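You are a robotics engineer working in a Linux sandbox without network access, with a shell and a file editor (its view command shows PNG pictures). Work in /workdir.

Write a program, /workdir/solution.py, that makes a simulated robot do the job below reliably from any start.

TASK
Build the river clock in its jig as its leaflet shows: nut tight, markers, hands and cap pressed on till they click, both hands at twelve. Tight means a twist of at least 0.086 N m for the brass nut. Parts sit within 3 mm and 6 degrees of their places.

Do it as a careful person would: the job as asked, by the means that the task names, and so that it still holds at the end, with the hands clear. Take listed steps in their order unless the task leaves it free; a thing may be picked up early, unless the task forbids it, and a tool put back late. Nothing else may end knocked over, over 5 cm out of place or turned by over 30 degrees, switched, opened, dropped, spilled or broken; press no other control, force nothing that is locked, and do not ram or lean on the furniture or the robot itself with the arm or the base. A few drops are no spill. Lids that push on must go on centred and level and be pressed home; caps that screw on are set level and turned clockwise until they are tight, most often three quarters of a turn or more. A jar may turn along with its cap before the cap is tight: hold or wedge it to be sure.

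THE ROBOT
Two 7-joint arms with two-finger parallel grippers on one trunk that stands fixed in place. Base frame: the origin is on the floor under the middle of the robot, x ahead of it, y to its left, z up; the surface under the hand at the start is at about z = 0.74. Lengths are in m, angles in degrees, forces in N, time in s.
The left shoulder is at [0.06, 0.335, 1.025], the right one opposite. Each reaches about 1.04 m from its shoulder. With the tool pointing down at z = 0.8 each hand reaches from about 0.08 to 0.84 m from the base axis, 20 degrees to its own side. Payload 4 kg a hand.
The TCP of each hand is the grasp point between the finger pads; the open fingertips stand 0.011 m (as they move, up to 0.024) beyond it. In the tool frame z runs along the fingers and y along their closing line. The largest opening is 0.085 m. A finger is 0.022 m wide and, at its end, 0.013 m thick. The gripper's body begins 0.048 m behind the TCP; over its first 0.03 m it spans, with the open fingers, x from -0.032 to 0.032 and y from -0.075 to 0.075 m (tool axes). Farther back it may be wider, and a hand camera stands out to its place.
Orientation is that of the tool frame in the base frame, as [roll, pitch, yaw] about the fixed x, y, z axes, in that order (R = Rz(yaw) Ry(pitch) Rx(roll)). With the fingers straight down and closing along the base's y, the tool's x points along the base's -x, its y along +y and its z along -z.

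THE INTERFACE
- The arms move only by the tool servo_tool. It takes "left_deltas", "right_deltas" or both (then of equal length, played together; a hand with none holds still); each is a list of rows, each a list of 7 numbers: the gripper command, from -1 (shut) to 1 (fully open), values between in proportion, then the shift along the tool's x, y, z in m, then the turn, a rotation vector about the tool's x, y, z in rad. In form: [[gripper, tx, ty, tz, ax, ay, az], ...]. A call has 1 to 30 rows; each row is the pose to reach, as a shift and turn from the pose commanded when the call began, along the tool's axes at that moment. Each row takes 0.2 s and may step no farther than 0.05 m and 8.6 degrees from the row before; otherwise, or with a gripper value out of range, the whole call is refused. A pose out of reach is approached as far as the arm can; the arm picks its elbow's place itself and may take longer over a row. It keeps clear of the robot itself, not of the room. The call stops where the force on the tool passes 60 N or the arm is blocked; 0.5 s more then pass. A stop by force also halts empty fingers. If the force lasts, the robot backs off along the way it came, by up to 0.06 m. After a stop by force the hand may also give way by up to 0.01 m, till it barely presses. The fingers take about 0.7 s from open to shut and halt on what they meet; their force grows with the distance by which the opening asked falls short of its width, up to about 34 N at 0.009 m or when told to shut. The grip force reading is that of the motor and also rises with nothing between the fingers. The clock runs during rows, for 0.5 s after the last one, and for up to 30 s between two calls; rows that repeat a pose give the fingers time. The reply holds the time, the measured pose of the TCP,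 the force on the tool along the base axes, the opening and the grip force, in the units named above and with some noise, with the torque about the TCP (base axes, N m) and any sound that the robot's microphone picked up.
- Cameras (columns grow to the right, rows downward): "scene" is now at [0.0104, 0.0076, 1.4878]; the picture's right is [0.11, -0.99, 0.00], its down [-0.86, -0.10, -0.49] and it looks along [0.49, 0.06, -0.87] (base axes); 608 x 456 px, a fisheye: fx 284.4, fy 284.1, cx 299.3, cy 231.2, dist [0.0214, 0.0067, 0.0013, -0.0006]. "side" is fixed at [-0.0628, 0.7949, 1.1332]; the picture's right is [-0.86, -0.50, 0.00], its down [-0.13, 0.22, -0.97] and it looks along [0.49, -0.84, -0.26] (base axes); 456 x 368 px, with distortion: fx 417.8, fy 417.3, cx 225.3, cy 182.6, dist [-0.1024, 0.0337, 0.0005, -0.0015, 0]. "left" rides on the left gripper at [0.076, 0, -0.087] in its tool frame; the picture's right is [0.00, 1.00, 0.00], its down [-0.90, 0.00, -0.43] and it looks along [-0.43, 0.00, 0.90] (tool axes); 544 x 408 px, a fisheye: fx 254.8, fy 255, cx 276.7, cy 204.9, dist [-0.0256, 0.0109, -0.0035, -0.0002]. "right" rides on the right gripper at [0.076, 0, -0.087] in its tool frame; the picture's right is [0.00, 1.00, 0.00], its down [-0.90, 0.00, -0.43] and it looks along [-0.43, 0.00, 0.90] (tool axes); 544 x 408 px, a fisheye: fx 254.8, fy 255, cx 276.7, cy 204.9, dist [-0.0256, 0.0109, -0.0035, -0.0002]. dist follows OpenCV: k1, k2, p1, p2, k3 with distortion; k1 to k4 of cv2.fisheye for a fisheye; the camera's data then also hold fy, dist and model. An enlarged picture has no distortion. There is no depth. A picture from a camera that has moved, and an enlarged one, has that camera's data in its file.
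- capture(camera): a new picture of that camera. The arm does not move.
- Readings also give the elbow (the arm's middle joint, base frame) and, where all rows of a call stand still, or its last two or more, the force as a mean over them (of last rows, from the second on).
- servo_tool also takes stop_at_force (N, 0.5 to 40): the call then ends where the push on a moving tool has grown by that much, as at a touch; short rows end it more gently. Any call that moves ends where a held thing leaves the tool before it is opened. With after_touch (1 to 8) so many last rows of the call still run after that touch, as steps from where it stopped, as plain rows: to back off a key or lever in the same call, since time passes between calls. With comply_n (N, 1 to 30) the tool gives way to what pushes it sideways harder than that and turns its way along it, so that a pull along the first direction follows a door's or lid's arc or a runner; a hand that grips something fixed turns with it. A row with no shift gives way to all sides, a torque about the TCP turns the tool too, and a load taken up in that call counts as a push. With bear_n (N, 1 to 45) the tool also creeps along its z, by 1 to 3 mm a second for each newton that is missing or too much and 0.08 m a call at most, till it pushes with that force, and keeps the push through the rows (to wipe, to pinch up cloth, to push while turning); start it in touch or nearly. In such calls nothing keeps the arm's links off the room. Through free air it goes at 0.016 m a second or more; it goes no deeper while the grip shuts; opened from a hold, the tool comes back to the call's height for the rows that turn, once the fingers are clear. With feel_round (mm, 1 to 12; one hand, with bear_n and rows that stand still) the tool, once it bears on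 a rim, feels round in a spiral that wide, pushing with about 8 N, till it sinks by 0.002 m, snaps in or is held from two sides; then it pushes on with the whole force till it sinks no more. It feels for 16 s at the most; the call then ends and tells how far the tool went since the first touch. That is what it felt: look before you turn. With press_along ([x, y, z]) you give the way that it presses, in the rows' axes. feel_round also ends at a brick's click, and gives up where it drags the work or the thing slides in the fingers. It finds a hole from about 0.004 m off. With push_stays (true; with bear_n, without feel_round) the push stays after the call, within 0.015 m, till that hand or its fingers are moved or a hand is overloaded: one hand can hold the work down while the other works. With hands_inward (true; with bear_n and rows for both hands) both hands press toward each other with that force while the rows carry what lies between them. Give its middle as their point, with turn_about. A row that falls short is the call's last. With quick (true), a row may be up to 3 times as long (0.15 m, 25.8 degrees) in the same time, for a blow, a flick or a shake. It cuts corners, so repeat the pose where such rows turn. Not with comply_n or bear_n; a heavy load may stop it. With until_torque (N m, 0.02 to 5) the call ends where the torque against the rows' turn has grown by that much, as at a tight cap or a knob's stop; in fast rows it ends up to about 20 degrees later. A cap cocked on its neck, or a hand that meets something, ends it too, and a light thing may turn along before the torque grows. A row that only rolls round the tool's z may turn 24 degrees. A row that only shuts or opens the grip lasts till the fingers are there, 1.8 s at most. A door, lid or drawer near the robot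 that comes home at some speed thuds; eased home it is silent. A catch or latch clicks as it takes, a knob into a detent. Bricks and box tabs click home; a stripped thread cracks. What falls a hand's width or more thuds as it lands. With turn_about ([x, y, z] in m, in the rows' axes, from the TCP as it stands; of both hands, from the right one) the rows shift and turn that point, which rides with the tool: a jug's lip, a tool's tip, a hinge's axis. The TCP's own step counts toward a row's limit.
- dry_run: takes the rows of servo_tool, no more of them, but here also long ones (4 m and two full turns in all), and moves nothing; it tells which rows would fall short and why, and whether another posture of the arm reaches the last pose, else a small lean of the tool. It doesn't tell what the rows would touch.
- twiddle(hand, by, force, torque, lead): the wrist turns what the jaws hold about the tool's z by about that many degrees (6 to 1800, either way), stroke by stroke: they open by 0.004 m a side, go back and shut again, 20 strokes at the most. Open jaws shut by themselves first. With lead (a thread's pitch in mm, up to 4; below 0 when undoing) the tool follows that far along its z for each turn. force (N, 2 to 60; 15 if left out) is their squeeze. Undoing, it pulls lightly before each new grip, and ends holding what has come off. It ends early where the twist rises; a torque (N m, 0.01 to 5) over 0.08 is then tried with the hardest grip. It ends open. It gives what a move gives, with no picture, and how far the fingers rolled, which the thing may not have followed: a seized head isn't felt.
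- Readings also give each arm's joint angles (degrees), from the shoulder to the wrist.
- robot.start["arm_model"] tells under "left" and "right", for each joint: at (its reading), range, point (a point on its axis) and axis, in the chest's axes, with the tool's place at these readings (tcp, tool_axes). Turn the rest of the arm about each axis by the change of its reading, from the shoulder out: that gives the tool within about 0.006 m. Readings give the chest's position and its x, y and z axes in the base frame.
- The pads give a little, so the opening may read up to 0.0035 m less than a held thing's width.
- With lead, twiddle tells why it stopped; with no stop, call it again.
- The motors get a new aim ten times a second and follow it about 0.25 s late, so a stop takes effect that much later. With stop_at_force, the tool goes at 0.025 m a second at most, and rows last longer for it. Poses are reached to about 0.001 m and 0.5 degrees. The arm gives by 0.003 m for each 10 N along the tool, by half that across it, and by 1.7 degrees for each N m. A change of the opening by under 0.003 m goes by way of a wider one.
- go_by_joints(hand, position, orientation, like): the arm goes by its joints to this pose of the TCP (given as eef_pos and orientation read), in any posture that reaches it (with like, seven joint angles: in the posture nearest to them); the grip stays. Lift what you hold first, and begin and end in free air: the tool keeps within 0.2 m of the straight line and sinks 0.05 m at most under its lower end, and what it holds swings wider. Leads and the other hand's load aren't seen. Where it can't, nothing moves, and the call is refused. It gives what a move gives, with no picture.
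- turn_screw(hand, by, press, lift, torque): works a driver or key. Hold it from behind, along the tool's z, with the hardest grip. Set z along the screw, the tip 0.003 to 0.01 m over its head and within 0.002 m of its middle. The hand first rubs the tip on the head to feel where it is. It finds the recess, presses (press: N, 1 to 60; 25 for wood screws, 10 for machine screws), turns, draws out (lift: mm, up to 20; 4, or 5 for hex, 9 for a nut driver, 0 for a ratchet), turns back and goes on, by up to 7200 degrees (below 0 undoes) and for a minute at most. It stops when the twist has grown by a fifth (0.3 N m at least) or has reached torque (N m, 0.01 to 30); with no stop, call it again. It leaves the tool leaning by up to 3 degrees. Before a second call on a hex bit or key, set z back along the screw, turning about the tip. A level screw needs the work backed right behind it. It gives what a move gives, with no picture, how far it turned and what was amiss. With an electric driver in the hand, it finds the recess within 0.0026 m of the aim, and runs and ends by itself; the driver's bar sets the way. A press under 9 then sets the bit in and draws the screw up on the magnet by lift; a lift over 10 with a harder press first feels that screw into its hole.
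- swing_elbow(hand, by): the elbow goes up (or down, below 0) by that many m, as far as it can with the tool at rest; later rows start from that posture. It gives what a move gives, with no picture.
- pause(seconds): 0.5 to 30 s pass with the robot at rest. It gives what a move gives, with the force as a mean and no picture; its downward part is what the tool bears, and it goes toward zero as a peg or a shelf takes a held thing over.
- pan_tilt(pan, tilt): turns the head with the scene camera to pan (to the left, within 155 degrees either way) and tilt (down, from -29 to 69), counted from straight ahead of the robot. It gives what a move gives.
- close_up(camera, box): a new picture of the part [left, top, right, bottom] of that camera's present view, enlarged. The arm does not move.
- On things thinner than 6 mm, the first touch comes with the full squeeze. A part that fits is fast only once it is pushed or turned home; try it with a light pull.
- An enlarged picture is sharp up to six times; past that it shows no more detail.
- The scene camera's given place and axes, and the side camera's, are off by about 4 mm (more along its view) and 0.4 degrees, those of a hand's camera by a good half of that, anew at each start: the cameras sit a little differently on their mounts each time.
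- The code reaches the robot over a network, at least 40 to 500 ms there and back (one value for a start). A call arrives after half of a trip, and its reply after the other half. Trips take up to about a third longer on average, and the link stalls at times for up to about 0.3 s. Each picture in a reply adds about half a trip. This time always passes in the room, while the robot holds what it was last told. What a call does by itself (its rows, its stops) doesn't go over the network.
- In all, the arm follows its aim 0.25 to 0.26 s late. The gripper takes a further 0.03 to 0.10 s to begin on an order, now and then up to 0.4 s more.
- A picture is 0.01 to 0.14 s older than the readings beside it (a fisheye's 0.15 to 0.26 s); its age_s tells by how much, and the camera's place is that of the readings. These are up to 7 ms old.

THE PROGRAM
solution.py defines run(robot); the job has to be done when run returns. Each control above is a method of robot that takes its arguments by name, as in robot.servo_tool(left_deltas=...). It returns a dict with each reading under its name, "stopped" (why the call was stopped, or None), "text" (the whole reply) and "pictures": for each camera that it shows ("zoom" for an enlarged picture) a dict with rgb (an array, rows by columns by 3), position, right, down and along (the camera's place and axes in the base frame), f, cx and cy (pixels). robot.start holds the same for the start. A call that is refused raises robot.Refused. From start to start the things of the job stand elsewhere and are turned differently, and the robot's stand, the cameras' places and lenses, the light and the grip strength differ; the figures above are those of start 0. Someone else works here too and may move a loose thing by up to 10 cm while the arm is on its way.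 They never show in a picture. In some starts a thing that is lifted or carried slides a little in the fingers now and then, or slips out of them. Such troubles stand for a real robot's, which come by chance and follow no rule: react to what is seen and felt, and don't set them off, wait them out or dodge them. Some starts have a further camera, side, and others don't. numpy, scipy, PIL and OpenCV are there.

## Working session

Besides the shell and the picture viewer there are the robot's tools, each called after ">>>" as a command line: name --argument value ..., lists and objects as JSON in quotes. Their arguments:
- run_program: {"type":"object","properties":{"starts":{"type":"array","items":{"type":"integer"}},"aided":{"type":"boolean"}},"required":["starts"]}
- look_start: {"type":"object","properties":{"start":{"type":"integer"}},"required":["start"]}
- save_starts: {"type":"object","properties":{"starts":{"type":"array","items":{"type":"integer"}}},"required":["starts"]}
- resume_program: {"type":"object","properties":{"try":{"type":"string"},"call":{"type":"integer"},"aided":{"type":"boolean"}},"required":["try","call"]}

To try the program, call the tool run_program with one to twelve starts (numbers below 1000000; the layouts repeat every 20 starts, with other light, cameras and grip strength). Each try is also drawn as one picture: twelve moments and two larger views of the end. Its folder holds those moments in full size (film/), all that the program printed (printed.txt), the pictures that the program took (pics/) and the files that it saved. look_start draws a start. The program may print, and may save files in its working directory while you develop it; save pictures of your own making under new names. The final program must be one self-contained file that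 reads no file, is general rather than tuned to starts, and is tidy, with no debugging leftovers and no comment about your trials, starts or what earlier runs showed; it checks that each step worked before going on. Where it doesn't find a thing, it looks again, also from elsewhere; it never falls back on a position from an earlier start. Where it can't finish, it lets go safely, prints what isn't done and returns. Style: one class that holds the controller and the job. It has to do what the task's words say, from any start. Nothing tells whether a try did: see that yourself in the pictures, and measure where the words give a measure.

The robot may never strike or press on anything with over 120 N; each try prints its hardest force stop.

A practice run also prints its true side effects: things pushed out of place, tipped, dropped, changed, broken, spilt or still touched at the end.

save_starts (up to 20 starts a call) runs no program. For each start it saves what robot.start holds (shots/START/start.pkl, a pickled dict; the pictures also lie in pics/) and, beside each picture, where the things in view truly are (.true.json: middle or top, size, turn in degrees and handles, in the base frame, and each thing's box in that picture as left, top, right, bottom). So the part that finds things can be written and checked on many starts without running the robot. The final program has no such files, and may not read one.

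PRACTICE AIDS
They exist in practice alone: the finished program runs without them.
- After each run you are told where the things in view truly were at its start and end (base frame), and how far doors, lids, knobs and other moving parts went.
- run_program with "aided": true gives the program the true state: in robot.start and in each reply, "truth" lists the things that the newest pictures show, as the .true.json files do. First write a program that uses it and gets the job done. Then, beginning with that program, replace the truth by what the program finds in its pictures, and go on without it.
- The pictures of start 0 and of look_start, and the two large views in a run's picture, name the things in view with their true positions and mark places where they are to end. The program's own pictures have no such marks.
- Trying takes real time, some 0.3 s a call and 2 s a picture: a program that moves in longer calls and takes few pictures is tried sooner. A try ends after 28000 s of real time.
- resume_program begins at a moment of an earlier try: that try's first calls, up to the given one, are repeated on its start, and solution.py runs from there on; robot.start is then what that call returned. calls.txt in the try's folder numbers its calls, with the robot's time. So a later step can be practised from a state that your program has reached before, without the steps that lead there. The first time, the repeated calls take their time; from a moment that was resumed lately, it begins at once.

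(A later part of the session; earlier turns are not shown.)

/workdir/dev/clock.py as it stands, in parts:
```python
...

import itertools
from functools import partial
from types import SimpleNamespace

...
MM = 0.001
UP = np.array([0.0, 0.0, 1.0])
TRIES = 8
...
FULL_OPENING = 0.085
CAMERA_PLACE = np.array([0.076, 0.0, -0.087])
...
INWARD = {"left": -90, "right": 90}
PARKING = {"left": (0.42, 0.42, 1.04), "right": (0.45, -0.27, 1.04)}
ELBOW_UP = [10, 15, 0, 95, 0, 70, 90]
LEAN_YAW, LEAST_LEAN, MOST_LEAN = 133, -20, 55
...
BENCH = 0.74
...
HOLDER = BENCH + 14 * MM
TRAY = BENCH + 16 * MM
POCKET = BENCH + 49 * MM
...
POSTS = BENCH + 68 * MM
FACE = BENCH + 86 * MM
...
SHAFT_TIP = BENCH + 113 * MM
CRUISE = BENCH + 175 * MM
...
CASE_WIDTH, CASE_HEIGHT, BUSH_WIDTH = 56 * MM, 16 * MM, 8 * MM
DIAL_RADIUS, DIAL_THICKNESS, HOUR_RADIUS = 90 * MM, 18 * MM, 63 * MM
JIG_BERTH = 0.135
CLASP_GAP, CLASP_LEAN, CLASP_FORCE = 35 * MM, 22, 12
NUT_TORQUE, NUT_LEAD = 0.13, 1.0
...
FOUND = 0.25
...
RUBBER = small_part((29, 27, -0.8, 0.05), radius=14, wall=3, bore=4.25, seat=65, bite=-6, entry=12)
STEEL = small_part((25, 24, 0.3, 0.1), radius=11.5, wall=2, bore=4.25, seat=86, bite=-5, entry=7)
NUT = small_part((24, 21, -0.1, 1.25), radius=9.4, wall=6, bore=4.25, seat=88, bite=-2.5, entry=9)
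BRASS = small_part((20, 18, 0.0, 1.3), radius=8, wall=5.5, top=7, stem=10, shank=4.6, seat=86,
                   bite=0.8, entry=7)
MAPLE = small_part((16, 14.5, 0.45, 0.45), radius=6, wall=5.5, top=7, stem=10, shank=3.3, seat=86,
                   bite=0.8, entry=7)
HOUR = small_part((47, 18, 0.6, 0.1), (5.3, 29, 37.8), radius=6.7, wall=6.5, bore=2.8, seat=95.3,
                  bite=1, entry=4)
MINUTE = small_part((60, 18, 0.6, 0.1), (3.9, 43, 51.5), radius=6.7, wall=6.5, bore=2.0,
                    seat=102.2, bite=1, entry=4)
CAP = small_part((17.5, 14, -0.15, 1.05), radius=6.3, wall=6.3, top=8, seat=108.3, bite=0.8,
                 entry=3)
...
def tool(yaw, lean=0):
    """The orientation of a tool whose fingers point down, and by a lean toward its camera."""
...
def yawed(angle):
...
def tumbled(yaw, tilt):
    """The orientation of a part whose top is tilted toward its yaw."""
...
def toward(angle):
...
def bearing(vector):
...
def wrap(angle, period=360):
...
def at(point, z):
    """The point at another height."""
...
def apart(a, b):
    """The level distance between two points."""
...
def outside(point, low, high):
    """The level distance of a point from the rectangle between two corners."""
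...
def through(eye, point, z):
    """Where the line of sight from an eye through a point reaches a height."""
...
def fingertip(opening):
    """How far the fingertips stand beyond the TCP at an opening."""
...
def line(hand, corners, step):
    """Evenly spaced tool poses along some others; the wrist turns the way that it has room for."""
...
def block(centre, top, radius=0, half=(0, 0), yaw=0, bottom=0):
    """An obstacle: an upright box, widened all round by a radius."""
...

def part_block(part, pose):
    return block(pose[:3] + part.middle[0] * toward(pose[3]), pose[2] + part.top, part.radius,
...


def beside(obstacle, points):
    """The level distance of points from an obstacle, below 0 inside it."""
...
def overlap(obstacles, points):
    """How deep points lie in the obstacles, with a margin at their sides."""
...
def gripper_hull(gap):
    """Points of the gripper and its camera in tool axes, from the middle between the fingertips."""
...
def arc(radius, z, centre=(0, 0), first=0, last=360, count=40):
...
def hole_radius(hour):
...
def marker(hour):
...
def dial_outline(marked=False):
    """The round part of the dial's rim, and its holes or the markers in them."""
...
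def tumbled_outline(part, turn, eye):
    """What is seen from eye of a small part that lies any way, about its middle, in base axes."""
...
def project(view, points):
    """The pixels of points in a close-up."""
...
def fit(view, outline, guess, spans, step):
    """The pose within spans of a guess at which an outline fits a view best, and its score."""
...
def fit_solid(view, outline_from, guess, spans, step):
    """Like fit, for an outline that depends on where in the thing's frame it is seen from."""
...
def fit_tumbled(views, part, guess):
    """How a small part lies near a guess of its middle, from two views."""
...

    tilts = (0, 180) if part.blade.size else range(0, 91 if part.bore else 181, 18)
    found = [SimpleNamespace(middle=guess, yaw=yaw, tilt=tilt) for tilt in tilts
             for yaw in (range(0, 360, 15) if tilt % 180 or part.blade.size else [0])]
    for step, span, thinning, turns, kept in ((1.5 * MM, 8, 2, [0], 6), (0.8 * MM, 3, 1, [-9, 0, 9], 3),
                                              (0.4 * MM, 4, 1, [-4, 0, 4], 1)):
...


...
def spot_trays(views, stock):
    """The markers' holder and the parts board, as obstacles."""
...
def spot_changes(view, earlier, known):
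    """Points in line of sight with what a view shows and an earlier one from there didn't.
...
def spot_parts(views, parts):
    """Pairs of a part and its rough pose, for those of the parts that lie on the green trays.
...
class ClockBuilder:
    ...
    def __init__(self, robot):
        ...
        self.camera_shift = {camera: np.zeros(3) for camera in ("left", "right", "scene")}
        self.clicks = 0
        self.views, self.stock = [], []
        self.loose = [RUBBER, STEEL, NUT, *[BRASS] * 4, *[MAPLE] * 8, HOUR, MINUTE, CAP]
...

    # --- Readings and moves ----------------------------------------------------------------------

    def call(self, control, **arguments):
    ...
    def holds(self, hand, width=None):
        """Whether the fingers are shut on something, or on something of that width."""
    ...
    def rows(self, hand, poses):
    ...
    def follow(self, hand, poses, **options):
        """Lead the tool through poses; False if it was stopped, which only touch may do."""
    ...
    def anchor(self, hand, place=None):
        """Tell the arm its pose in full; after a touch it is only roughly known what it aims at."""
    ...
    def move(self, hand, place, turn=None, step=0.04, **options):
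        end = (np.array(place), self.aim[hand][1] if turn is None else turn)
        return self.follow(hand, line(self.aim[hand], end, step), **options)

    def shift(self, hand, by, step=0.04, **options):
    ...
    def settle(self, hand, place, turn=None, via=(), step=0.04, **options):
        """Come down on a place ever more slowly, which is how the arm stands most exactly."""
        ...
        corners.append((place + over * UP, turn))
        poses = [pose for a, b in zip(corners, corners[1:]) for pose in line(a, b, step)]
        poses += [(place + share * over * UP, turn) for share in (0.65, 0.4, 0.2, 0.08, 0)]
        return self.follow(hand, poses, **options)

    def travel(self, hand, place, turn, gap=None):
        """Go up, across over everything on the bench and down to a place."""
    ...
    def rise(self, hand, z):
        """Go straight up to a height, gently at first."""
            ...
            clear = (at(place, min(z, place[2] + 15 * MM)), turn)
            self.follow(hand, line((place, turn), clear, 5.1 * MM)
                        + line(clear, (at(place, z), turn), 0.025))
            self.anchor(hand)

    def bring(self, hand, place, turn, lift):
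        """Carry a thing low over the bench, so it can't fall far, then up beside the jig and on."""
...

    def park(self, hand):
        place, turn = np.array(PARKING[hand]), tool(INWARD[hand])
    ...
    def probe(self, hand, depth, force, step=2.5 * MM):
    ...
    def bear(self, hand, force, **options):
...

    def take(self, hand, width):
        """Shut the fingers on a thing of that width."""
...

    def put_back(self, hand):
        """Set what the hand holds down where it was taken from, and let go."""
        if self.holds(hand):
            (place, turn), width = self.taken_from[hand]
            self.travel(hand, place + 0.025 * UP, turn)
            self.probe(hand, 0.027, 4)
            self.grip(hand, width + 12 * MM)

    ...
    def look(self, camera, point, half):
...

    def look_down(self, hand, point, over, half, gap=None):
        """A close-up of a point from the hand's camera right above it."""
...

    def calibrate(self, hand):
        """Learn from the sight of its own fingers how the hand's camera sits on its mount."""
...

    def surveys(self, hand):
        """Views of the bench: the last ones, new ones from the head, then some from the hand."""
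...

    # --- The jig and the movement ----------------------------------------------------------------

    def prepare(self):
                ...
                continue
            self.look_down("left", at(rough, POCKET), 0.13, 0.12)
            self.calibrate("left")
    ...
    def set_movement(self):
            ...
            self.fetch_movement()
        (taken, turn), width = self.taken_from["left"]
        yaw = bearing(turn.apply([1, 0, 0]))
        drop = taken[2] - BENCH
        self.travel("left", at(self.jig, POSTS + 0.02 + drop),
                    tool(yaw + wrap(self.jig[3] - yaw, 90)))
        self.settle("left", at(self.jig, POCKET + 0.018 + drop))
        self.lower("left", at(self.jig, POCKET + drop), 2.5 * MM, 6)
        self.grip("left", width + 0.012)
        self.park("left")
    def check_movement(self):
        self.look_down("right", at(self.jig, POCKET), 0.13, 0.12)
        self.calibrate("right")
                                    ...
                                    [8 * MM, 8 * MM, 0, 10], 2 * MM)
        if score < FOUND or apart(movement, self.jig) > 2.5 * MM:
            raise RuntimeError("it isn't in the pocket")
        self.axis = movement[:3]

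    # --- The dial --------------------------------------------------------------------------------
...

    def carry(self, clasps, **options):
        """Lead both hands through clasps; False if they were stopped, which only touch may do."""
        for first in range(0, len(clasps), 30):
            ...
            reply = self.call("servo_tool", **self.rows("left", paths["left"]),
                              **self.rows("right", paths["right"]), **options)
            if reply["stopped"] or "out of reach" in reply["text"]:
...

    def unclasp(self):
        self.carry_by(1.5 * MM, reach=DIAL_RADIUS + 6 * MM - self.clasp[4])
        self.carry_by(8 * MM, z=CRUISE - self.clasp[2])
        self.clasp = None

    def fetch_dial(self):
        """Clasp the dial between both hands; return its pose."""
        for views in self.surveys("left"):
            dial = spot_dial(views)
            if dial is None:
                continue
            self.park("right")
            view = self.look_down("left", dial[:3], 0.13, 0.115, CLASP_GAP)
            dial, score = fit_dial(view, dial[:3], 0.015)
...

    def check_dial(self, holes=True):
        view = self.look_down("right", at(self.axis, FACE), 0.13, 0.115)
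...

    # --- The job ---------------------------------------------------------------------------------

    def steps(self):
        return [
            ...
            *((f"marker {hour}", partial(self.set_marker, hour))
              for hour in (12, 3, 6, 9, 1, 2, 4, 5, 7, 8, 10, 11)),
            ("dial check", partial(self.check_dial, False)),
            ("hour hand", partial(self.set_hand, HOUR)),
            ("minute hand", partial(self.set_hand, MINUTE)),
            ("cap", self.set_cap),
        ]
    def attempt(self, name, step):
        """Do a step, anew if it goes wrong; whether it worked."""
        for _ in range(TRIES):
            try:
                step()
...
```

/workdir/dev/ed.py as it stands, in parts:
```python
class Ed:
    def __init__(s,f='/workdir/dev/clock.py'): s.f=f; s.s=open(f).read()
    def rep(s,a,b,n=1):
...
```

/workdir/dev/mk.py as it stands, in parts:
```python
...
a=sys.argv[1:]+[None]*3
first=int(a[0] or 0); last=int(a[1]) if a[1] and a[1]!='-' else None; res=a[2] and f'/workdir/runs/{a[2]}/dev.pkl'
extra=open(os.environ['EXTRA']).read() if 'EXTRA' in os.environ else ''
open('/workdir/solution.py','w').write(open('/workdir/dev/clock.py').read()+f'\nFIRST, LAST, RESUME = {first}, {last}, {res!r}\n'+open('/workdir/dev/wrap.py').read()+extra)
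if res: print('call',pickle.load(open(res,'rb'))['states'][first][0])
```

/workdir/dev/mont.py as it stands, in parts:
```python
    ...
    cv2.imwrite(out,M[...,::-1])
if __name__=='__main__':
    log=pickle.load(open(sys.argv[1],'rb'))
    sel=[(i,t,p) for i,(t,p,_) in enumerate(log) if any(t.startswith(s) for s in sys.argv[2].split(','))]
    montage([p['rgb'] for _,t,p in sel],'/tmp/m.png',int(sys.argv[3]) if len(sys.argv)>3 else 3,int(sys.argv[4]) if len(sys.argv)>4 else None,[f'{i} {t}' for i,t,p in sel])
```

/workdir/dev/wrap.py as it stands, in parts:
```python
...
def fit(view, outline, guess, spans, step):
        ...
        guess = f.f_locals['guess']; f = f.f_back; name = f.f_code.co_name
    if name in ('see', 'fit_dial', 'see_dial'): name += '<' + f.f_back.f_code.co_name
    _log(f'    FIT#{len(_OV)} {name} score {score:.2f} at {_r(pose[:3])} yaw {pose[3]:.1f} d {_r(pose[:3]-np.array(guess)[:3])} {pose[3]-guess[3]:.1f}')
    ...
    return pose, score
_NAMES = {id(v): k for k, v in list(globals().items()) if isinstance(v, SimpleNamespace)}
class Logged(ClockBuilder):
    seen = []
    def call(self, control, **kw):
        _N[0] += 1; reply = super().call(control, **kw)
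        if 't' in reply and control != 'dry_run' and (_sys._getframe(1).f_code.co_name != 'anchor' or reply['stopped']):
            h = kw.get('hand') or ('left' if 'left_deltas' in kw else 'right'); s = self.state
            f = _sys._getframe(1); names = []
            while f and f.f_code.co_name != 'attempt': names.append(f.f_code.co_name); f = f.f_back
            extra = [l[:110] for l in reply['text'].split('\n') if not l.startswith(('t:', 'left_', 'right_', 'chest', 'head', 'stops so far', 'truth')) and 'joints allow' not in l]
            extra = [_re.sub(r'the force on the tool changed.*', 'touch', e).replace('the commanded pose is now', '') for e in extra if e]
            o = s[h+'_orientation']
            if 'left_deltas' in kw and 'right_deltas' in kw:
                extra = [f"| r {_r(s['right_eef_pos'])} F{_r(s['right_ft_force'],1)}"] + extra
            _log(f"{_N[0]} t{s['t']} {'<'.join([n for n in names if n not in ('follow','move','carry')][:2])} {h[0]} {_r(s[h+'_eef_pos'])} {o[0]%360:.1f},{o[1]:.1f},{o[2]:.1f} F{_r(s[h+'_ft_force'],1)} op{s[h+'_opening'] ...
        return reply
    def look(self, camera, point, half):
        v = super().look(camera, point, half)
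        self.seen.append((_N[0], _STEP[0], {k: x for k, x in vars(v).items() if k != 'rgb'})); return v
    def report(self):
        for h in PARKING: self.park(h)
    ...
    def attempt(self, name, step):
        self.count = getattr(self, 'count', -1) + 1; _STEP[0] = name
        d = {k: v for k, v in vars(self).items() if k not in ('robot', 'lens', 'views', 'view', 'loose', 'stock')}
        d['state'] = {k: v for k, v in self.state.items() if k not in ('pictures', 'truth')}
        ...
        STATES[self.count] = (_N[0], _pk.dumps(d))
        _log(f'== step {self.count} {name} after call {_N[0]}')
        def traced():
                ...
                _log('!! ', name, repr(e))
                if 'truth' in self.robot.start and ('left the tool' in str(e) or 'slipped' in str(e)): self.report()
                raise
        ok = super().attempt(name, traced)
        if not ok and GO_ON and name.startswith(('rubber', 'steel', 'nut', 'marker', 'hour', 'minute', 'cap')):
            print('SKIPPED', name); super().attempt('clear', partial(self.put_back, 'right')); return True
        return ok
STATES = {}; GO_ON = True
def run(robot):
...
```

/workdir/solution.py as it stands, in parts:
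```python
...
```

```bash
cd /workdir; cat > /tmp/e2.py <<'E'
import sys; sys.path.insert(0,'/workdir/dev')
from ed import Ed
e=Ed()
e.rep('"left": (0.42, 0.42, 1.04)','"left": (0.4, 0.52, 1.04)')
e.rep('((1.5 * MM, 8, 2, [0], 6)','((1.5 * MM, 11, 2, [0], 6)')
e.span('        self.clicks = 0\n        self.views, self.stock','    # --- Readings and moves','''        self.jig = self.axis = self.twelve = self.clasp = self.vacated = None
        self.views, self.reference, self.trays = [], [], []
        self.loose = [RUBBER, STEEL, NUT, *[BRASS] * 4, *[MAPLE] * 8, HOUR, MINUTE, CAP]
        self.homes, self.stock, self.mounted = [], [], []
        self.begin_step()

    def begin_step(self):
        self.clicks, self.misses = 0, []
        self.home = self.laid = self.in_hand = None

''')
e.rep('line(self.aim[hand], end, step), **options)','line(hand, [self.aim[hand], end], step), **options)')
e.rep('''        poses = [pose for a, b in zip(corners, corners[1:]) for pose in line(a, b, step)]
        poses += [(place + share * over * UP, turn) for share in (0.65, 0.4, 0.2, 0.08, 0)]
        return self.follow(hand, poses, **options)''','''        last = [(place + share * over * UP, turn) for share in (0.65, 0.4, 0.2, 0.08, 0)]
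        return self.follow(hand, line(hand, corners, step) + last, **options)''')
e.rep('''line((place, turn), clear, 5.1 * MM)
                        + line(clear, (at(place, z), turn), 0.025))''','''line(hand, [(place, turn), clear], 5.1 * MM)
                        + line(hand, [clear, (at(place, z), turn)], 0.025))''')
e.span('    def bring(','    def park(','''    def bring(self, hand, place, turn, low):
        """Carry a thing low over the bench, so it can't fall far, then up beside the jig and on."""
        start = self.aim[hand][0]
        far = [point for point in np.linspace(at(start, low), at(place, low), 40)
               if apart(point, self.jig) > JIG_BERTH and start[2] < low < place[2]]
        self.rise(hand, low if far else place[2])
        via = [(far[-1], turn), (at(far[-1], place[2]), turn)] if far else []
        self.settle(hand, place, turn, via, step=0.02)

''')
e.span('    def take(','    def put_back','''    def take(self, hand, width=None):
        """Shut the fingers on a thing, or on a thing of that width."""
        gap = self.gap[hand]
        self.grip(hand, 0)
        self.taken_from[hand] = (self.pose(hand), gap)
        if not self.holds(hand, width):
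            self.grip(hand, gap)
            raise RuntimeError("the fingers missed it")

''')
e.rep('''            (place, turn), width = self.taken_from[hand]
            self.travel(hand, place + 0.025 * UP, turn)
            self.probe(hand, 0.027, 4)
            self.grip(hand, width + 12 * MM)''','''            (place, turn), gap = self.taken_from[hand]
            self.travel(hand, place + 0.025 * UP, turn)
            self.probe(hand, 0.027, 4)
            self.grip(hand, gap)''')
e.span('    def look_down(','    def calibrate','''    def look_from(self, hand, eye, yaw, point, half, gap=None):
        """A close-up of a point from the hand's camera, which is brought to eye."""
        self.travel(hand, eye - tool(yaw).apply(CAMERA_PLACE), tool(yaw), gap)
        return self.look(hand, point, half)

    def look_down(self, hand, point, over, half, gap=None):
        return self.look_from(hand, point + over * UP, INWARD[hand], point, half, gap)

''')
e.span('    def surveys(','    # --- The jig and the movement','''    def head_views(self):
        for hand in PARKING:
            self.park(hand)
        self.views = [self.look("scene", np.array([0.48, y, TRAY]), 0.22)
                      for y in (0.34, 0.07, -0.2)]
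        return self.views

    def surveys(self, hand):
        """Views of the bench: the last ones, new ones from the head, then some from the hand."""
        yield self.views
        yield self.head_views()
        side = np.sign(PARKING[hand][1])
        yield [self.look_down(hand, np.array([x, 0.05 + side * y, TRAY]), 0.38, 0.2)
               for x, y in ((0.4, 0.25), (0.57, 0.25), (0.57, 0.03), (0.4, 0.03))]

    def rounds(self):
        """Views that can be repeated: the head's, then what the dial hides from the head."""
        self.gap["right"] = 0.03
        yield self.head_views()
        for offset in ((0.06, -0.24, 0.33), (0.15, 0, 0.33)):
            eye = self.jig[:3] + offset
            yield [self.look_from("right", eye, 0, at(eye - [0.06, 0, 0], TRAY), 0.22)]

''')
e.rep('self.look_down("left", at(rough, POCKET), 0.13, 0.12)','self.look_down("left", at(rough, POCKET), 0.217, 0.12)')
e.rep('self.look_down("right", at(self.jig, POCKET), 0.13, 0.12)','self.look_down("right", at(self.jig, POCKET), 0.217, 0.12)')
e.rep('self.look_down("left", dial[:3], 0.13, 0.115, CLASP_GAP)','self.look_down("left", dial[:3], 0.217, 0.115, CLASP_GAP)')
e.rep('''        (taken, turn), width = self.taken_from["left"]
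        yaw = bearing(turn.apply([1, 0, 0]))
        drop = taken[2] - BENCH
        self.travel("left", at(self.jig, POSTS + 0.02 + drop),
                    tool(yaw + wrap(self.jig[3] - yaw, 90)))
''','''        (taken, turn), gap = self.taken_from["left"]
        self.vacated = at(taken, BENCH)
        yaw = bearing(turn.apply([1, 0, 0]))
        drop = taken[2] - BENCH
        over = at(self.jig, POSTS + 0.02 + drop)
        self.bring("left", over, tool(yaw + wrap(self.jig[3] - yaw, 90)), over[2])
''')
e.rep('self.grip("left", width + 0.012)','self.grip("left", gap - 7 * MM)')
e.rep('''apart(movement, self.jig) > 2.5 * MM:
            raise RuntimeError("it isn't in the pocket")
        self.axis = movement[:3]
''','''apart(movement, self.jig) > 4.5 * MM:
            raise RuntimeError("it isn't in the pocket")
        self.axis = movement[:3]
        self.reference = [next(self.rounds())]
''')
e.rep('''    def carry(self, clasps, **options):
        """Lead both hands through clasps; False if they were stopped, which only touch may do."""''','''    def carry(self, clasps):
        """Lead both hands through clasps."""''')
e.rep('''**self.rows("right", paths["right"]), **options)''','''**self.rows("right", paths["right"]))''')
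e.span('    def unclasp(','    def fetch_dial','''    def unclasp(self):
        """Part the hands and lift them. The robot halts once it notices that the dial is gone."""
        for _ in range(3):
            with suppress(RuntimeError):
                self.carry_by(1.5 * MM, reach=DIAL_RADIUS + 8 * MM - self.clasp[4])
                break
        self.carry_by(8 * MM, z=CRUISE - self.clasp[2])
        self.clasp = None

''')
e.rep('import itertools\n','import itertools\nfrom contextlib import suppress\n')
e.span('    def check_dial(','    # --- The job','''    def check_dial(self, marked=False):
        view = self.look_down("right", at(self.axis, FACE), 0.217, 0.115)
        dial, score = fit(view, dial_outline(marked), [*at(self.axis, FACE), self.jig[3]],
                          [6 * MM, 6 * MM, 4 * MM, 10], 2 * MM)
        if (score < FOUND or apart(dial, self.axis) > 4 * MM or abs(dial[2] - FACE) > 3 * MM
                or abs(dial[3] - self.jig[3]) > 5.5):
            raise RuntimeError("the dial doesn't sit right in the jig")
        if self.twelve is None:
            self.reference = list(self.rounds())
        self.axis, self.twelve = dial[:3], dial[3]

    # --- Fetching a small part -------------------------------------------------------------------

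    def guesses(self, part):
        """Rough poses of a part on its tray, from ever newer looks at the bench."""
        for number, views in enumerate(self.surveys("right")):
            if number or not self.stock:
                self.stock = spot_parts(views, self.loose)
            if len(self.stock) > len(self.homes) and any(kind.stem for kind, _ in self.stock):
                self.homes, self.trays = list(self.stock), spot_trays(views, self.stock)
            for index, (kind, pose) in enumerate(self.stock):
                if kind is part:
                    del self.stock[index]
                    yield pose
                    break

    def see(self, part, guess, span, turn):
        """The pose of an upright small part near a guess, its score and the view."""
        guess = np.array(guess)
        view = self.look("right", guess[:3] + part.middle[0] * toward(guess[3]),
                         0.04 + part.middle[0] / 2)
        return *fit_solid(view, partial(part_outline, part), guess,
                          [span, span, 0, turn if part.blade.size else 0], 1.5 * MM), view

    def grasp(self, part, guess):
        """Grip an upright part near a guess, at just the right height; False if it isn't there."""
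        width = 2 * part.radius
        self.travel("right", guess[:3] + 0.055 * UP, tool(guess[3]), width + 0.011)
        pose, score, _ = self.see(part, guess, 0.01, 12)
        if score < FOUND:
            return False
        if self.home is None:
            self.home = pose[:3]
        place = pose[:3] + (part.bite + fingertip(width)) * UP
        for _ in range(5):
            if not self.settle("right", place, tool(pose[3]), stop_at_force=6):
                self.bear("right", 2)
                if self.height("right") > place[2] - min(part.bite, 0) + 2 * MM:
                    raise RuntimeError("the fingers met something on their way down")
                break
            if np.linalg.norm((self.pose("right")[0] - place) * [0.4, 0.4, 1]) < 0.8 * MM:
                break
            self.anchor("right", place + 3 * MM * UP)
        self.take("right", width)
        tcp, turn = self.pose("right")
        self.in_hand, self.misses = turn.inv().apply(pose[:3] - tcp) * [1, 0, 1], []
        return True

    def obtain(self, part, target):
        """Get a part into the fingers; False if it turns out to be on its target already."""
        if self.clicks:
            return False
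        if self.home is None:
            if any(self.grasp(part, guess) for guess in self.guesses(part)):
                return True
            self.home = target[:3]
        return self.retrieve(part, target)

    # --- A small part that has gone astray -------------------------------------------------------

    def obstacles(self):
        """What stands on the bench by now."""
        def on_jig(x, y):
            return self.jig[:3] + yawed(self.jig[3]).apply([x, y, 0]) * MM

        blocks = [block(on_jig(-9.5, 0), TRAY, half=(90 * MM, 85 * MM), yaw=self.jig[3]),
                  block(self.jig, POCKET + 5 * MM, half=(38 * MM, 38 * MM), yaw=self.jig[3]),
                  block(self.jig, RUBBER.seat, half=(28 * MM, 28 * MM), yaw=self.jig[3]),
                  block(self.axis, SHAFT_TIP, BUSH_WIDTH / 2), *self.trays]
        blocks += [block(on_jig(x, y), POSTS, 7 * MM) for x in (-49.5, 49.5) for y in (-49.5, 49.5)]
        blocks += [block(on_jig(-84, y), POSTS + 11 * MM, 5 * MM) for y in (-26, 26)]
        blocks += [block(pose, HOLDER, 0.65 * part.radius) for part, pose in self.homes]
        blocks += [part_block(part, pose) for part, pose in self.stock + self.mounted]
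        if self.twelve is not None:
            blocks.append(block(self.axis - 5 * MM * toward(self.twelve), FACE, DIAL_RADIUS - 6 * MM,
                                (0, 6 * MM), self.twelve, FACE - DIAL_THICKNESS))
            blocks.append(block(self.axis + 6 * MM * toward(self.twelve), FACE, DIAL_RADIUS - 6 * MM,
                                (0, 4 * MM), self.twelve, FACE - DIAL_THICKNESS))
        return blocks

    def ground(self, point):
        """The height of what lies under a point."""
        return max([BENCH] + [one.top for one in self.obstacles()
                              if beside(one, point) < 0 and one.top < point[2] + 3 * MM])

    def sightings(self, part, target):
        """Rough places where a part may have come to lie, the likeliest first."""
        if self.laid is not None:
            yield self.laid
        way, obstacles = np.linspace(self.home, target[:3], 20), self.obstacles()
        for number, (earlier, views) in enumerate(zip(self.reference, self.rounds())):
            places = []
            for view, before in zip(views, earlier):
                for point in spot_changes(view, before, self.mounted):
                    sight = through(view.origin, point, np.arange(SHAFT_TIP, BENCH, -MM)[:, None])
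                    free = np.cumsum(overlap(obstacles, sight) > 2.5 * MM) == 0
                    places.append(sight[max(0, free.sum() - 7)])
            yield from sorted(places, key=lambda place: min(apart(place, one) for one in way))
            if number == 0:
                yield target[:3] + (part.entry / 2) * UP + yawed(target[3]).apply(part.middle)
                yield self.home + part.middle

    def examine(self, part, guess):
        """Look at a place from two sides, clear of the dial, and fit a part to what is there."""
        def eyes(option):
            way, near = option
            return [at(guess, CRUISE - CAMERA_PLACE[2]) + reach * toward(way)
                    for reach in (near, near + 0.13)]

        def cost(option):
            sights = [through(eye, guess, z) for eye in eyes(option)
                      for z in (FACE - DIAL_THICKNESS, FACE) if z > guess[2] + 0.01]
            return (sum(max(0, DIAL_RADIUS + 0.015 - apart(sight, self.axis)) for sight in sights)
                    + sum(outside(eye, (0.33, -0.25), (0.6, 0.25)) for eye in eyes(option))
                    + option[1] / 10 + abs(wrap(option[0], 180)) / 1e5)

        option = min(itertools.product(range(0, 360, 30), (-0.05, 0, 0.05, 0.1)), key=cost)
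        views = [self.look_from("right", eye, (option[0] + 90) % 180, guess, 0.045 + part.middle[0],
                                0.03) for eye in eyes(option)]
        return fit_tumbled(views, part, guess)

    def search(self, part, target):
        """How and where a part lies."""
        examined = []
        for guess in self.sightings(part, target):
            if all(np.linalg.norm(guess - other) > 8 * MM for other in examined):
                examined.append(guess)
                found = self.examine(part, guess)
                other = any(kind is part and apart(found.origin, pose) < 5 * MM
                            for kind, pose in self.stock + self.mounted)
                if found.score > FOUND and not other:
                    self.laid = found.middle
                    return found
        self.laid = None
        raise RuntimeError("it isn't to be seen")

    def plan_grip(self, part, found):
        """A grip that has room and, if it can, lets the tool stand the part up by leaning."""
        head = found.origin + part.wall / 2 * found.up
        under = part.wall / 2 * abs(found.up[2]) + part.radius * np.hypot(*found.up[:2])
        floor = max(self.ground(found.middle) - 0.5 * MM, head[2] - under - 2 * MM)
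        above = max(head[2] - floor, under + 0.5 * MM)
        grips = []
        for turned, lean, aside in itertools.product(range(0, 360, 15), np.arange(-50, 51, 12.5),
                                                     np.arange(-7, 8, 3.5) * MM):
            yaw = 45 + wrap(found.yaw + turned - 45)
            sin, cos = np.sin(np.radians(lean)), np.cos(np.radians(lean))
            depth = (above - 11 * MM * abs(sin) - aside * sin) / cos
            turn = tool(yaw, lean)
            up = turn.inv().apply(found.up)
            upright = np.degrees(np.arctan2(up[0], -up[2]))
            later = np.clip(upright, LEAST_LEAN, MOST_LEAN) if abs(up[1]) < 0.6 else 0
            askew = abs(np.sin(np.radians(turned))) if part.blade.size else abs(up[1])
            cost = (150 * min(askew, 1 if part.blade.size else 0.5) + abs(upright - later) / 2
                    + abs(lean) / 3 + max(0, later - 45) / 2 + abs(yaw - 90) / 30
                    + abs(aside) / MM + 8 * max(0, min(3 * MM, under) - depth) / MM)
            grips.append(SimpleNamespace(
                cost=cost, turn=turn, yaw=yaw, later=later, plain=lean == 0 and abs(aside) < MM,
                tips=at(head, floor + above) - turn.apply([aside, 0, -depth]),
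                gap=max(2 * part.radius, (part.top + part.stem) * abs(up[1])) + 0.011))
        hull = np.array([grip.tips + grip.turn.apply(gripper_hull(grip.gap)) for grip in grips])
        depths = overlap(self.obstacles() + KEEP_OUT, hull).max(1)
        for grip, depth in zip(grips, depths):
            grip.cost += 40 * max(0, depth / MM - 1) + 60 * sum(
                apart(miss.tips, grip.tips) < 0.01 and abs(wrap(miss.yaw - grip.yaw)) < 20
                for miss in self.misses)
        return min(grips, key=lambda grip: grip.cost)

    def pick_up(self, part, found, grip):
        """Take a part however it lies; False if a light pull doesn't move it."""
        place = grip.tips - grip.turn.apply(fingertip(2 * part.radius) * UP)
        back = grip.turn.apply(-UP)
        self.travel("right", place + 0.07 * back, grip.turn, grip.gap)
        if self.move("right", place + 0.012 * back, step=5 * MM, stop_at_force=4):
            self.move("right", place, step=2 * MM, stop_at_force=3)
        self.take("right")
        tcp, turn = self.pose("right")
        self.in_hand, self.laid = turn.inv().apply(found.origin - tcp) * [1, 0, 1], None
        self.anchor("right", tcp)
        if not self.shift("right", 8 * MM * back, 1.5 * MM, stop_at_force=5):
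            stuck = self.holds("right")
            self.grip("right", grip.gap)
            self.shift("right", 0.06 * back, 0.01)
            if stuck:
                return False
            raise RuntimeError("it slipped out of the fingers")
        self.shift("right", 0.06 * back, 0.01)
        return True

    def lay_down(self, part, lean=0):
        """Set the held part down, with the tool at a lean, on a flat place that has room."""
        if part is RUBBER:
            rest = self.vacated
        elif part.blade.size or part is CAP:
            rest = at(self.trays[0].centre, HOLDER)
        else:
            rest = at(self.axis, FACE) + 0.043 * toward(self.twelve - 45)
        turn = tool(LEAN_YAW, lean)
        self.travel("right", rest + (part.stem + 0.018) * UP - turn.apply(self.in_hand), turn)
        self.probe("right", 0.035, 2.5, 1.5 * MM)
        self.grip("right", self.state["right_opening"] + 0.01)
        self.shift("right", turn.apply(-0.04 * UP), 6 * MM)
        self.laid, self.misses = rest + 7 * MM * UP, []

    def retrieve(self, part, target):
        """Find a part again, stand it up and grip it; False if it is on its target."""
        if self.holds("right"):
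            self.lay_down(part)
        for _ in range(4):
            found = self.search(part, target)
            upright = found.up[2] > 0.95
            arrived = (upright and apart(found.origin, target) < 3 * MM
                       and found.origin[2] < part.seat + part.entry + 3 * MM
                       and not (part.blade.size and abs(wrap(found.yaw - target[3])) > 3))
            grip = self.plan_grip(part, found)
            self.misses.append(grip)
            if arrived and len(self.misses) == 1:
                return False
            levels = [self.ground(found.middle) + part.stem]
            levels += [TRAY for kind, pose in self.homes
                       if kind is part and apart(found.origin, pose) < 5 * MM]
            level = min(levels, key=lambda z: abs(z - found.origin[2]))
            if (upright and grip.plain and abs(level - found.origin[2]) < 4 * MM
                    and len(self.misses) < 3):
                yaw = 45 + wrap(found.yaw - 45) if part.blade.size else grip.yaw
                if self.grasp(part, np.r_[at(found.origin, level), yaw]):
                    self.laid = None
                    return True
            if self.pick_up(part, found, grip):
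                self.lay_down(part, grip.later)
            elif arrived:
                return False
        raise RuntimeError("it won't stand up")

    # --- Setting the small parts -----------------------------------------------------------------

    def offer(self, part, target):
        """Carry the held part over its target; return the TCP's place for its seat, and a view."""
        drop, yaw = self.in_hand[2], target[3]
        self.bring("right", at(target, SHAFT_TIP + 0.012 + part.stem + drop), tool(yaw),
                   TRAY + 0.014 + max(part.stem, -part.bite / 2) + drop)
        if part.stem:
            self.settle("right", at(target, FACE + 0.012 + part.stem + drop))
        if not self.holds("right", 2 * part.radius):
            raise RuntimeError("it slipped out of the fingers")
        tcp, turn = self.pose("right")
        offset = turn.apply(self.in_hand)
        held, score, view = self.see(part, [*(tcp + offset), yaw], 3 * MM, 15)
        if score > FOUND:
            offset = held[:3] - view.tcp
            if part.blade.size:
                self.move("right", self.aim["right"][0], yawed(yaw - held[3]) * turn)
        return at(target[:3] - offset, part.seat + drop), view

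    def release(self, part):
        self.grip("right", 2 * part.radius + 5.5 * MM)
        self.laid = None

    def confirm(self, part, target):
        """See from above that a part sits on the shaft; return its pose."""
        self.rise("right", SHAFT_TIP + 0.03)
        self.gap["right"] = 2 * part.radius + 0.02
        self.settle("right", at(target, SHAFT_TIP + 0.035))
        pose, score, _ = self.see(part, target, 4 * MM, 12)
        if score < 0.6 * FOUND or apart(pose, target) > 2.5 * MM:
            raise RuntimeError("it doesn't sit on the shaft")
        return pose

    def note_set(self, part, pose):
        del self.loose[[kind is part for kind in self.loose].index(True)]
        self.mounted.append((part, pose))

    def on_shaft(self, part, yaw):
        return np.r_[at(self.axis, part.seat), yaw]

    def set_washer(self, part):
        target = self.on_shaft(part, 90)
        if self.obtain(part, target):
            self.lower("right", self.offer(part, target)[0], part.entry)
            self.release(part)
        self.confirm(part, target)
        self.note_set(part, target)

    def start_thread(self, target):
        """Put the held nut on its thread and give it a first turn."""
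        self.lower("right", self.offer(NUT, target)[0], NUT.entry)
        if self.height("right") > NUT.seat + 5.5 * MM + self.in_hand[2]:
            self.bear("right", 5, feel_round=3)
        place, turn = self.aim["right"]
        self.follow("right", line("right", [(place, turn), (place, tool(target[3] - 140))], MM),
                    bear_n=4)
        self.anchor("right", self.pose("right")[0])
        self.grip("right", 2 * NUT.radius + 8 * MM)

    def set_nut(self):
        target = self.on_shaft(NUT, 130)
        height = NUT.seat + 3 * MM + fingertip(2 * NUT.radius)
        if self.obtain(NUT, target):
            self.start_thread(target)
        else:
            self.travel("right", at(target, height), tool(target[3] - 140), 2 * NUT.radius + 8 * MM)
        for _ in range(9):
            self.aim["right"] = (self.aim["right"][0], tool(target[3] - 140))
            self.anchor("right", at((self.pose("right")[0] + target[:3]) / 2, height))
            reply = self.call("twiddle", hand="right", by=360, force=15, torque=NUT_TORQUE,
                              lead=NUT_LEAD)
            self.aim["right"], self.gap["right"] = self.pose("right"), self.state["right_opening"]
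            if "rose to the torque" in reply["text"]:
                break
            if abs(self.gap["right"] - 2 * NUT.radius - 8 * MM) > 4 * MM:
                raise RuntimeError("the fingers lost it")
        else:
            raise RuntimeError("it doesn't come tight")
        self.confirm(NUT, target)
        self.note_set(NUT, target)

    def insert(self, part, place, force=3):
        """Press the held part home until it clicks, and let go of it."""
        self.lower("right", place, part.entry, force)
        if not self.clicks:
            self.probe("right", part.entry + 9 * MM, 15, 1.5 * MM)
        if not (self.clicks or self.holds("right")):
            raise RuntimeError("it slipped out of the fingers")
        self.release(part)

    def press(self, part, target):
        """Press a part home with the fingertips, unless it has clicked."""
        if not self.clicks:
            gap = 2 * part.bore + MM if part.bore else 0
            seated = part.seat + part.top + fingertip(gap)
            self.travel("right", at(target, seated + 0.014), tool(target[3]), gap)
            self.probe("right", 0.022, 20, 1.5 * MM)
            if not self.clicks and abs(self.height("right") - seated) > 1.5 * MM:
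                raise RuntimeError("it didn't click")

    def set_marker(self, hour):
        part = marker(hour)
        hole = np.r_[at(self.axis + HOUR_RADIUS * toward(self.twelve - 30 * hour), FACE), 90]
        if self.obtain(part, hole):
            place, view = self.offer(part, hole)
            seen, score = fit(view, arc(hole_radius(hour), 0), hole, [4 * MM, 4 * MM, 0, 0], MM)
            if score > FOUND:
                place += (seen - hole)[:3]
                self.twelve += wrap(bearing(seen[:3] - self.axis) - bearing(hole[:3] - self.axis)) / 2
            self.insert(part, place)
        self.press(part, hole)
        self.note_set(part, hole)

    def set_on_tip(self, part):
        """Press a hand, pointing to twelve, or the cap onto the shaft."""
        target = self.on_shaft(part, self.jig[3] + (self.twelve - self.jig[3]) / 2
                               if part.blade.size else 90)
        if self.obtain(part, target):
            self.insert(part, self.offer(part, target)[0], 5 if part.blade.size else 3)
        self.press(part, target)
        if abs(self.confirm(part, target)[3] - target[3]) > 5:
            raise RuntimeError("it doesn't point to twelve")
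        self.note_set(part, target)

''')
e.rep('for hour in (12, 3, 6, 9, 1, 2, 4, 5, 7, 8, 10, 11))','for hour in (12, 3, 6, 9, 4, 5, 7, 8, 10, 11, 1, 2))')
e.rep('partial(self.check_dial, False)','partial(self.check_dial, True)')
e.rep('partial(self.set_hand, HOUR)','partial(self.set_on_tip, HOUR)')
e.rep('partial(self.set_hand, MINUTE)','partial(self.set_on_tip, MINUTE)')
e.rep('("cap", self.set_cap)','("cap", partial(self.set_on_tip, CAP))')
e.rep('''whether it worked."""
        for _ in range(TRIES):''','''whether it worked."""
        self.begin_step()
        for _ in range(TRIES):''')
e.rep('''def part_block(''','''# The leaflet stands behind the jig, and the bench ends on the right.
KEEP_OUT = [block((0.84, 0.2), BENCH + 0.25, half=(0.2, 0.3)),
            block((0.5, -0.7), BENCH + 0.8, half=(0.6, 0.23))]


def part_block(''')
e.span('        if self.twelve is not None:\n            blocks.append(block(self.axis - 5','        return blocks','''        if self.twelve is not None:
            blocks.append(block(self.axis, FACE, DIAL_RADIUS, bottom=FACE - DIAL_THICKNESS))
''')
e.save()
E
python3 /tmp/e2.py; cd dev; python3 -c "import clock"; awk 'length>100' clock.py
```

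```text
        a, b = (middle + wrap(turn.as_euler("xyz", degrees=True) - middle) for turn in (first, last))
        slopes = [(view.origin - spot) / (view.origin - spot)[2] for view, spot in zip(views, spots)]
                               tilt=tilt, up=turn.apply(UP), origin=middle - turn.apply(part.middle))
    for step, span, thinning, turns, kept in ((1.5 * MM, 11, 2, [0], 6), (0.8 * MM, 3, 1, [-9, 0, 9], 3),
    return [holder] + [block(board.centre, BOARD, half=(board.length * MM / 2, board.width * MM / 2),
        zoom = self.call("close_up", camera=camera, box=box.astype(int).tolist())["pictures"]["zoom"]
                self.twelve += wrap(bearing(seen[:3] - self.axis) - bearing(hole[:3] - self.axis)) / 2
```

```bash
cd /workdir; cat > /tmp/e3.py <<'E'
import sys; sys.path.insert(0,'/workdir/dev')
from ed import Ed
e=Ed()
e.rep('''    tilts = (0, 180) if part.blade.size else range(0, 91 if part.bore else 181, 18)
''','''    tilts = range(0, 91 if part.bore else 181, 18)
    if part.blade.size:
        tilts = (-30, -15, 0, 15, 30, 165, 180, 195)
''')
e.save()
e=Ed('/workdir/dev/wrap.py')
e.span('_NAMES = ','class Logged','''_NAMES = {id(v): k for k, v in list(globals().items()) if isinstance(v, SimpleNamespace)}
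_TRUE = dict(RUBBER='rubber', STEEL='steel', NUT='nut', BRASS='brass hour', MAPLE='maple', HOUR='hour hand', MINUTE='minute', CAP='cap')
_CASES, _CHANGES, _B = [], [], [None]
def _pack(v): return {**vars(v), 'rgb': cv2.imencode('.jpg', v.rgb, [1, 95])[1]}
def _unpack(v): return SimpleNamespace(**{**v, 'rgb': cv2.imdecode(v['rgb'], 1)})
def _things():
    th = _B[0].state.get('truth') or []
    return th['things'] if isinstance(th, dict) else th
_fit_tumbled = fit_tumbled
def fit_tumbled(views, part, guess):
    f = _fit_tumbled(views, part, guess); name = _NAMES[id(part)]
    th = sorted([t for t in _things() if _TRUE[name] in t['name']], key=lambda t: apart(t['centre'], guess))[:1]
    _log(f'    TUMBLED#{len(_CASES)} {name} ev {f.evidence:.0f} score {f.score:.2f} guess {_r(guess)} at {_r(f.middle)} yaw {f.yaw:.0f} tilt {f.tilt:.0f}', *[f"TRUE {_r(t['centre'])} {t['yaw']} {t['tilt']}" for t in th])
    _CASES.append(dict(part=name, guess=guess, views=[_pack(v) for v in views], found=vars(f), truth=th, step=_STEP[0])); return f
_spot_changes = spot_changes
def spot_changes(view, earlier, known):
    out = _spot_changes(view, earlier, known); _log('    CHANGES', *[_r(p[:2]) for p in out])
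    _CHANGES.append(dict(view=_pack(view), earlier=_pack(earlier), known=[(_NAMES[id(p)], q) for p, q in known], step=_STEP[0])); return out
''')
e.rep("if name in ('see', 'fit_dial', 'see_dial')","if name in ('see', 'fit_dial', 'see_dial')")
e.span("    def report(self):","    def steps(self):",'''    def plan_grip(self, part, found):
        g = super().plan_grip(part, found); lean = -g.turn.as_euler('xyz', degrees=True)[1]
        _log(f'    PLAN cost {g.cost:.0f} yaw {g.yaw:.0f} lean {lean:.0f} later {g.later:.0f} tips {_r(g.tips)} plain {g.plain} ground {self.ground(found.middle):.3f}'); return g
    countdown = None
    def offer(self, part, target):
        if _STEP[0] not in self.dropped and _re.search(DROP, _STEP[0]):
            self.dropped = self.dropped + (_STEP[0],); rng = np.random.default_rng(int(self.state['t'] * 10))
            self.countdown = int(rng.integers(2, 5) if rng.random() < 0.2 else rng.integers(5, 38 if part.stem else 30))
        return super().offer(part, target)
    dropped = ()
    def follow(self, hand, poses, **options):
        if self.countdown is not None and hand == 'right':
            if self.countdown >= len(poses) and not options: self.countdown -= len(poses)
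            else:
                n = 0 if options else self.countdown; self.countdown = None
                if n > 20: super().follow(hand, poses[:n - 5]); poses, n = poses[n - 5:], 5
                poses = (list(poses) + [poses[-1]] * 4)[:n + 4]; rows = self.rows(hand, poses)
                for row in rows['right_deltas'][n:]: row[0] = 2 * (self.state['right_opening'] + 0.008) / FULL_OPENING - 1
                _log('    DROP at', _r(poses[n][0])); self.call('servo_tool', **rows); self.aim[hand] = poses[-1]
                self.gap[hand] = self.state['right_opening']; self.rise(hand, self.aim[hand][0][2] + 0.02); self.grip(hand, 0)
                raise RuntimeError('forced drop')
        return super().follow(hand, poses, **options)
''')
e.span("        d = {k: v for k, v in vars(self).items() if k not in ('robot'","        _log(f'== step",'''        d = {k: v for k, v in vars(self).items() if k not in ('robot', 'lens', 'views', 'reference')}
        d['state'] = {k: v for k, v in self.state.items() if k not in ('pictures', 'truth')}
        d['loose'] = [_NAMES[id(p)] for p in self.loose]
        for k in ('stock', 'homes', 'mounted'): d[k] = [(_NAMES[id(p)], q) for p, q in d[k]]
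        if self.count < 7 or self.count == FIRST: REFS[self.count] = ([_pack(v) for v in self.views], [[_pack(v) for v in g] for g in self.reference])
        STATES[self.count] = (_N[0], _pk.dumps(d))
''')
e.rep('''                if 'truth' in self.robot.start and ('left the tool' in str(e) or 'slipped' in str(e)): self.report()
''','')
e.s=e.s[:e.s.index('STATES = {}')]+'''STATES, REFS = {}, {}; GO_ON = True
def restore(robot):
    old = _pk.load(open(RESUME, 'rb')); b = Logged.__new__(Logged); _N[0], d = old['states'][FIRST]; vars(b).update(_pk.loads(d))
    views, ref = old['refs'][max(k for k in old['refs'] if k <= FIRST)]
    b.robot, b.lens, b.views, b.reference = robot, old['lens'], [_unpack(v) for v in views], [[_unpack(v) for v in g] for g in ref]; b.count -= 1
    b.loose = [globals()[n] for n in b.loose]
    for k in ('stock', 'homes', 'mounted'): setattr(b, k, [(globals()[n], q) for n, q in getattr(b, k)])
    return b
def run(robot):
    b = _B[0] = restore(robot) if RESUME else Logged(robot)
    try: b.build()
    except Exception: print(_tb.format_exc()[-900:])
    print('t', b.state.get('t'), 'calls', _N[0])
    _pk.dump(dict(states=STATES, refs=REFS, lens=b.lens, ov=_OV, seen=b.seen, cases=_CASES, changes=_CHANGES), open('dev.pkl', 'wb'))
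'''
e.rep("extra = [f\"| r","extra = [f\"| r")
e.rep("*([s[h+'_joint angles']] if h == 'left' and abs(o[0]) < 120 else []))","*([f\"ELBOW {s['right_elbow']}\"] if s['right_elbow'][1] < -0.4 else []))")
e.rep("super().attempt('clear', partial(self.put_back, 'right')); return True","super().attempt('clear', partial(self.put_back, 'right')); return True")
e.save()
e=Ed('/workdir/dev/mk.py')
e.rep("FIRST, LAST, RESUME = {first}, {last}, {res!r}","FIRST, LAST, RESUME, DROP = {first}, {last}, {res!r}, {os.environ.get(\"DROP\",\"^$\")!r}")
e.save()
E
sed -i 's/os.environ.get(\\"DROP\\",\\"^\$\\")/drop/' /tmp/e3.py; python3 /tmp/e3.py; sed -i 's/^extra=/drop=os.environ.get("DROP","^$"); extra=/' dev/mk.py; cat dev/mk.py
cat > dev/cases.py <<'E'
"""cases.py RUNGLOB [from] [to] [refit]: montage of the tumbled fits"""
import sys,pickle,glob,time,cv2,numpy as np
sys.path.insert(0,'/workdir/dev')
import clock; from clock import *
from mont import montage
def unpack(v): return SimpleNamespace(**{**v,'rgb':cv2.imdecode(v['rgb'],1)})
def load(pat):
    out=[]
    for d in sorted(glob.glob(f'/workdir/runs/{pat}')):
        for i,c in enumerate(pickle.load(open(d+'/dev.pkl','rb')).get('cases',[])): out.append({**c,'id':f"{d.split('/')[-1].replace('_start',':')}#{i}"})
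    return out
def tiles(views,part,f,size=190):
    ims=[]
    for v in views:
        o=tumbled_outline(part,tumbled(f.yaw,f.tilt),v.origin-f.middle); uv=project(v,o[:,0]+f.middle)
        c=project(v,f.middle); r=v.f*(0.022+part.middle[0])/np.linalg.norm(v.origin-f.middle); k=size/2/r
        A=np.array([[k,0,size/2-k*c[0]],[0,k,size/2-k*c[1]]]); im=cv2.warpAffine(v.rgb,A,(size,size),flags=cv2.INTER_AREA)
        for p in (uv@A[:,:2].T+A[:,2])[::2]: cv2.circle(im,tuple(np.round(p*16).astype(int)),10,(255,0,255),-1,cv2.LINE_AA,4)
        ims.append(im)
    return np.concatenate(ims,1)
if __name__=='__main__':
    a=sys.argv[1:]+[None]*3; cs=load(a[0])[int(a[1] or 0):int(a[2] or 999)]; ims=[];labs=[]
    for c in cs:
        part=getattr(clock,c['part']); views=[unpack(v) for v in c['views']]
        f=fit_tumbled(views,part,c['guess']) if a[3] else SimpleNamespace(**c['found'])
        t=c['truth'][0] if c['truth'] else None
        ims.append(tiles(views,part,f)); labs.append(f"{c['id'].split(':')[1]} {c['part'][:3]} s{f.score:.2f} e{f.evidence:.0f} t{f.tilt:.0f}"+(f"/{t['tilt']} d{np.linalg.norm(f.middle-t['centre'])*1000:.0f}" if t else ''))
    montage(ims,'/tmp/m.png',4,None,labs)
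E
cat > /tmp/t.py <<'E'
import sys; sys.path.insert(0,'/workdir/dev')
from cases import *
d=pickle.load(open('/workdir/runs/034_start4/drops.pkl','rb'))
H=[SimpleNamespace(**v) for v in d['hand']]
ims=[];labs=[]
for t in d['truth'][4:]:
    part=BRASS if 'brass' in t['name'] else MAPLE; g=np.array(t['centre'])+[.003,-.002,.002]
    views=[H[0],H[1]] if g[1]<-.06 else [H[3],H[2]]
    t0=time.time(); f=fit_tumbled(views,part,g); print(t['name'],t['tilt'],t['yaw'],'->',f.tilt,f.yaw,((f.middle-t['centre'])*1000).round(1),round(f.score,2),round(f.evidence),round(time.time()-t0,1))
E
python3 /tmp/t.py
```

```text
"""mk.py [first] [last] [resume run folder]: build the logged solution.py"""
import sys,pickle,os
a=sys.argv[1:]+[None]*3
first=int(a[0] or 0); last=int(a[1]) if a[1] and a[1]!='-' else None; res=a[2] and f'/workdir/runs/{a[2]}/dev.pkl'
drop=os.environ.get("DROP","^$"); extra=open(os.environ['EXTRA']).read() if 'EXTRA' in os.environ else ''
open('/workdir/solution.py','w').write(open('/workdir/dev/clock.py').read()+f'\nFIRST, LAST, RESUME, DROP = {first}, {last}, {res!r}, {drop!r}\n'+open('/workdir/dev/wrap.py').read()+extra)
if res: print('call',pickle.load(open(res,'rb'))['states'][first][0])
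brass hour marker 72 -125.0 -> 27 180 [ 6.  -0.5  6.8] 0.21 11 4.7
maple hour marker 74 146.0 -> 144 295 [20.5  1.3  5.4] 0.24 16 4.0
maple hour marker 180 -60.0 -> 185 9 [ -2.8  -9.8 -45.7] 0.26 21 4.0
brass hour marker 65 -40.0 -> 36 349 [-0.4  2.5 -5. ] 0.32 32 4.8
maple hour marker 0 -104.0 -> 166 186 [-0.9  1.8  4.9] 0.3 29 4.3
maple hour marker 180 31.0 -> 184 13 [ 5.  -0.7 -2.7] 0.29 27 4.6
brass hour marker 73 -132.0 -> 166 242 [0.1 6.5 0.1] 0.26 28 5.2
maple hour marker 90 -74.0 -> 166 287 [ -1.9  -5.  -22.8] 0.26 20 4.6
maple hour marker 42 -122.0 -> 167 253 [-14.1  -8.5 -46.3] 0.27 22 4.2
brass hour marker 71 -102.0 -> 18 285 [  0.6   5.2 -14.2] 0.24 15 4.9
maple hour marker 74 -13.0 -> 18 30 [17.8  6.3 38.5] 0.38 32 4.2
maple hour marker 139 -60.0 -> 9 219 [  1.3  -0.4 -19.1] 0.25 14 4.2
```

```bash
cd /workdir; echo "TRIES = 2" > /tmp/x.py; EXTRA=/tmp/x.py DROP='rubber|steel|nut|marker|hour|minute|cap' python3 dev/mk.py
```

```text
(no output)
```

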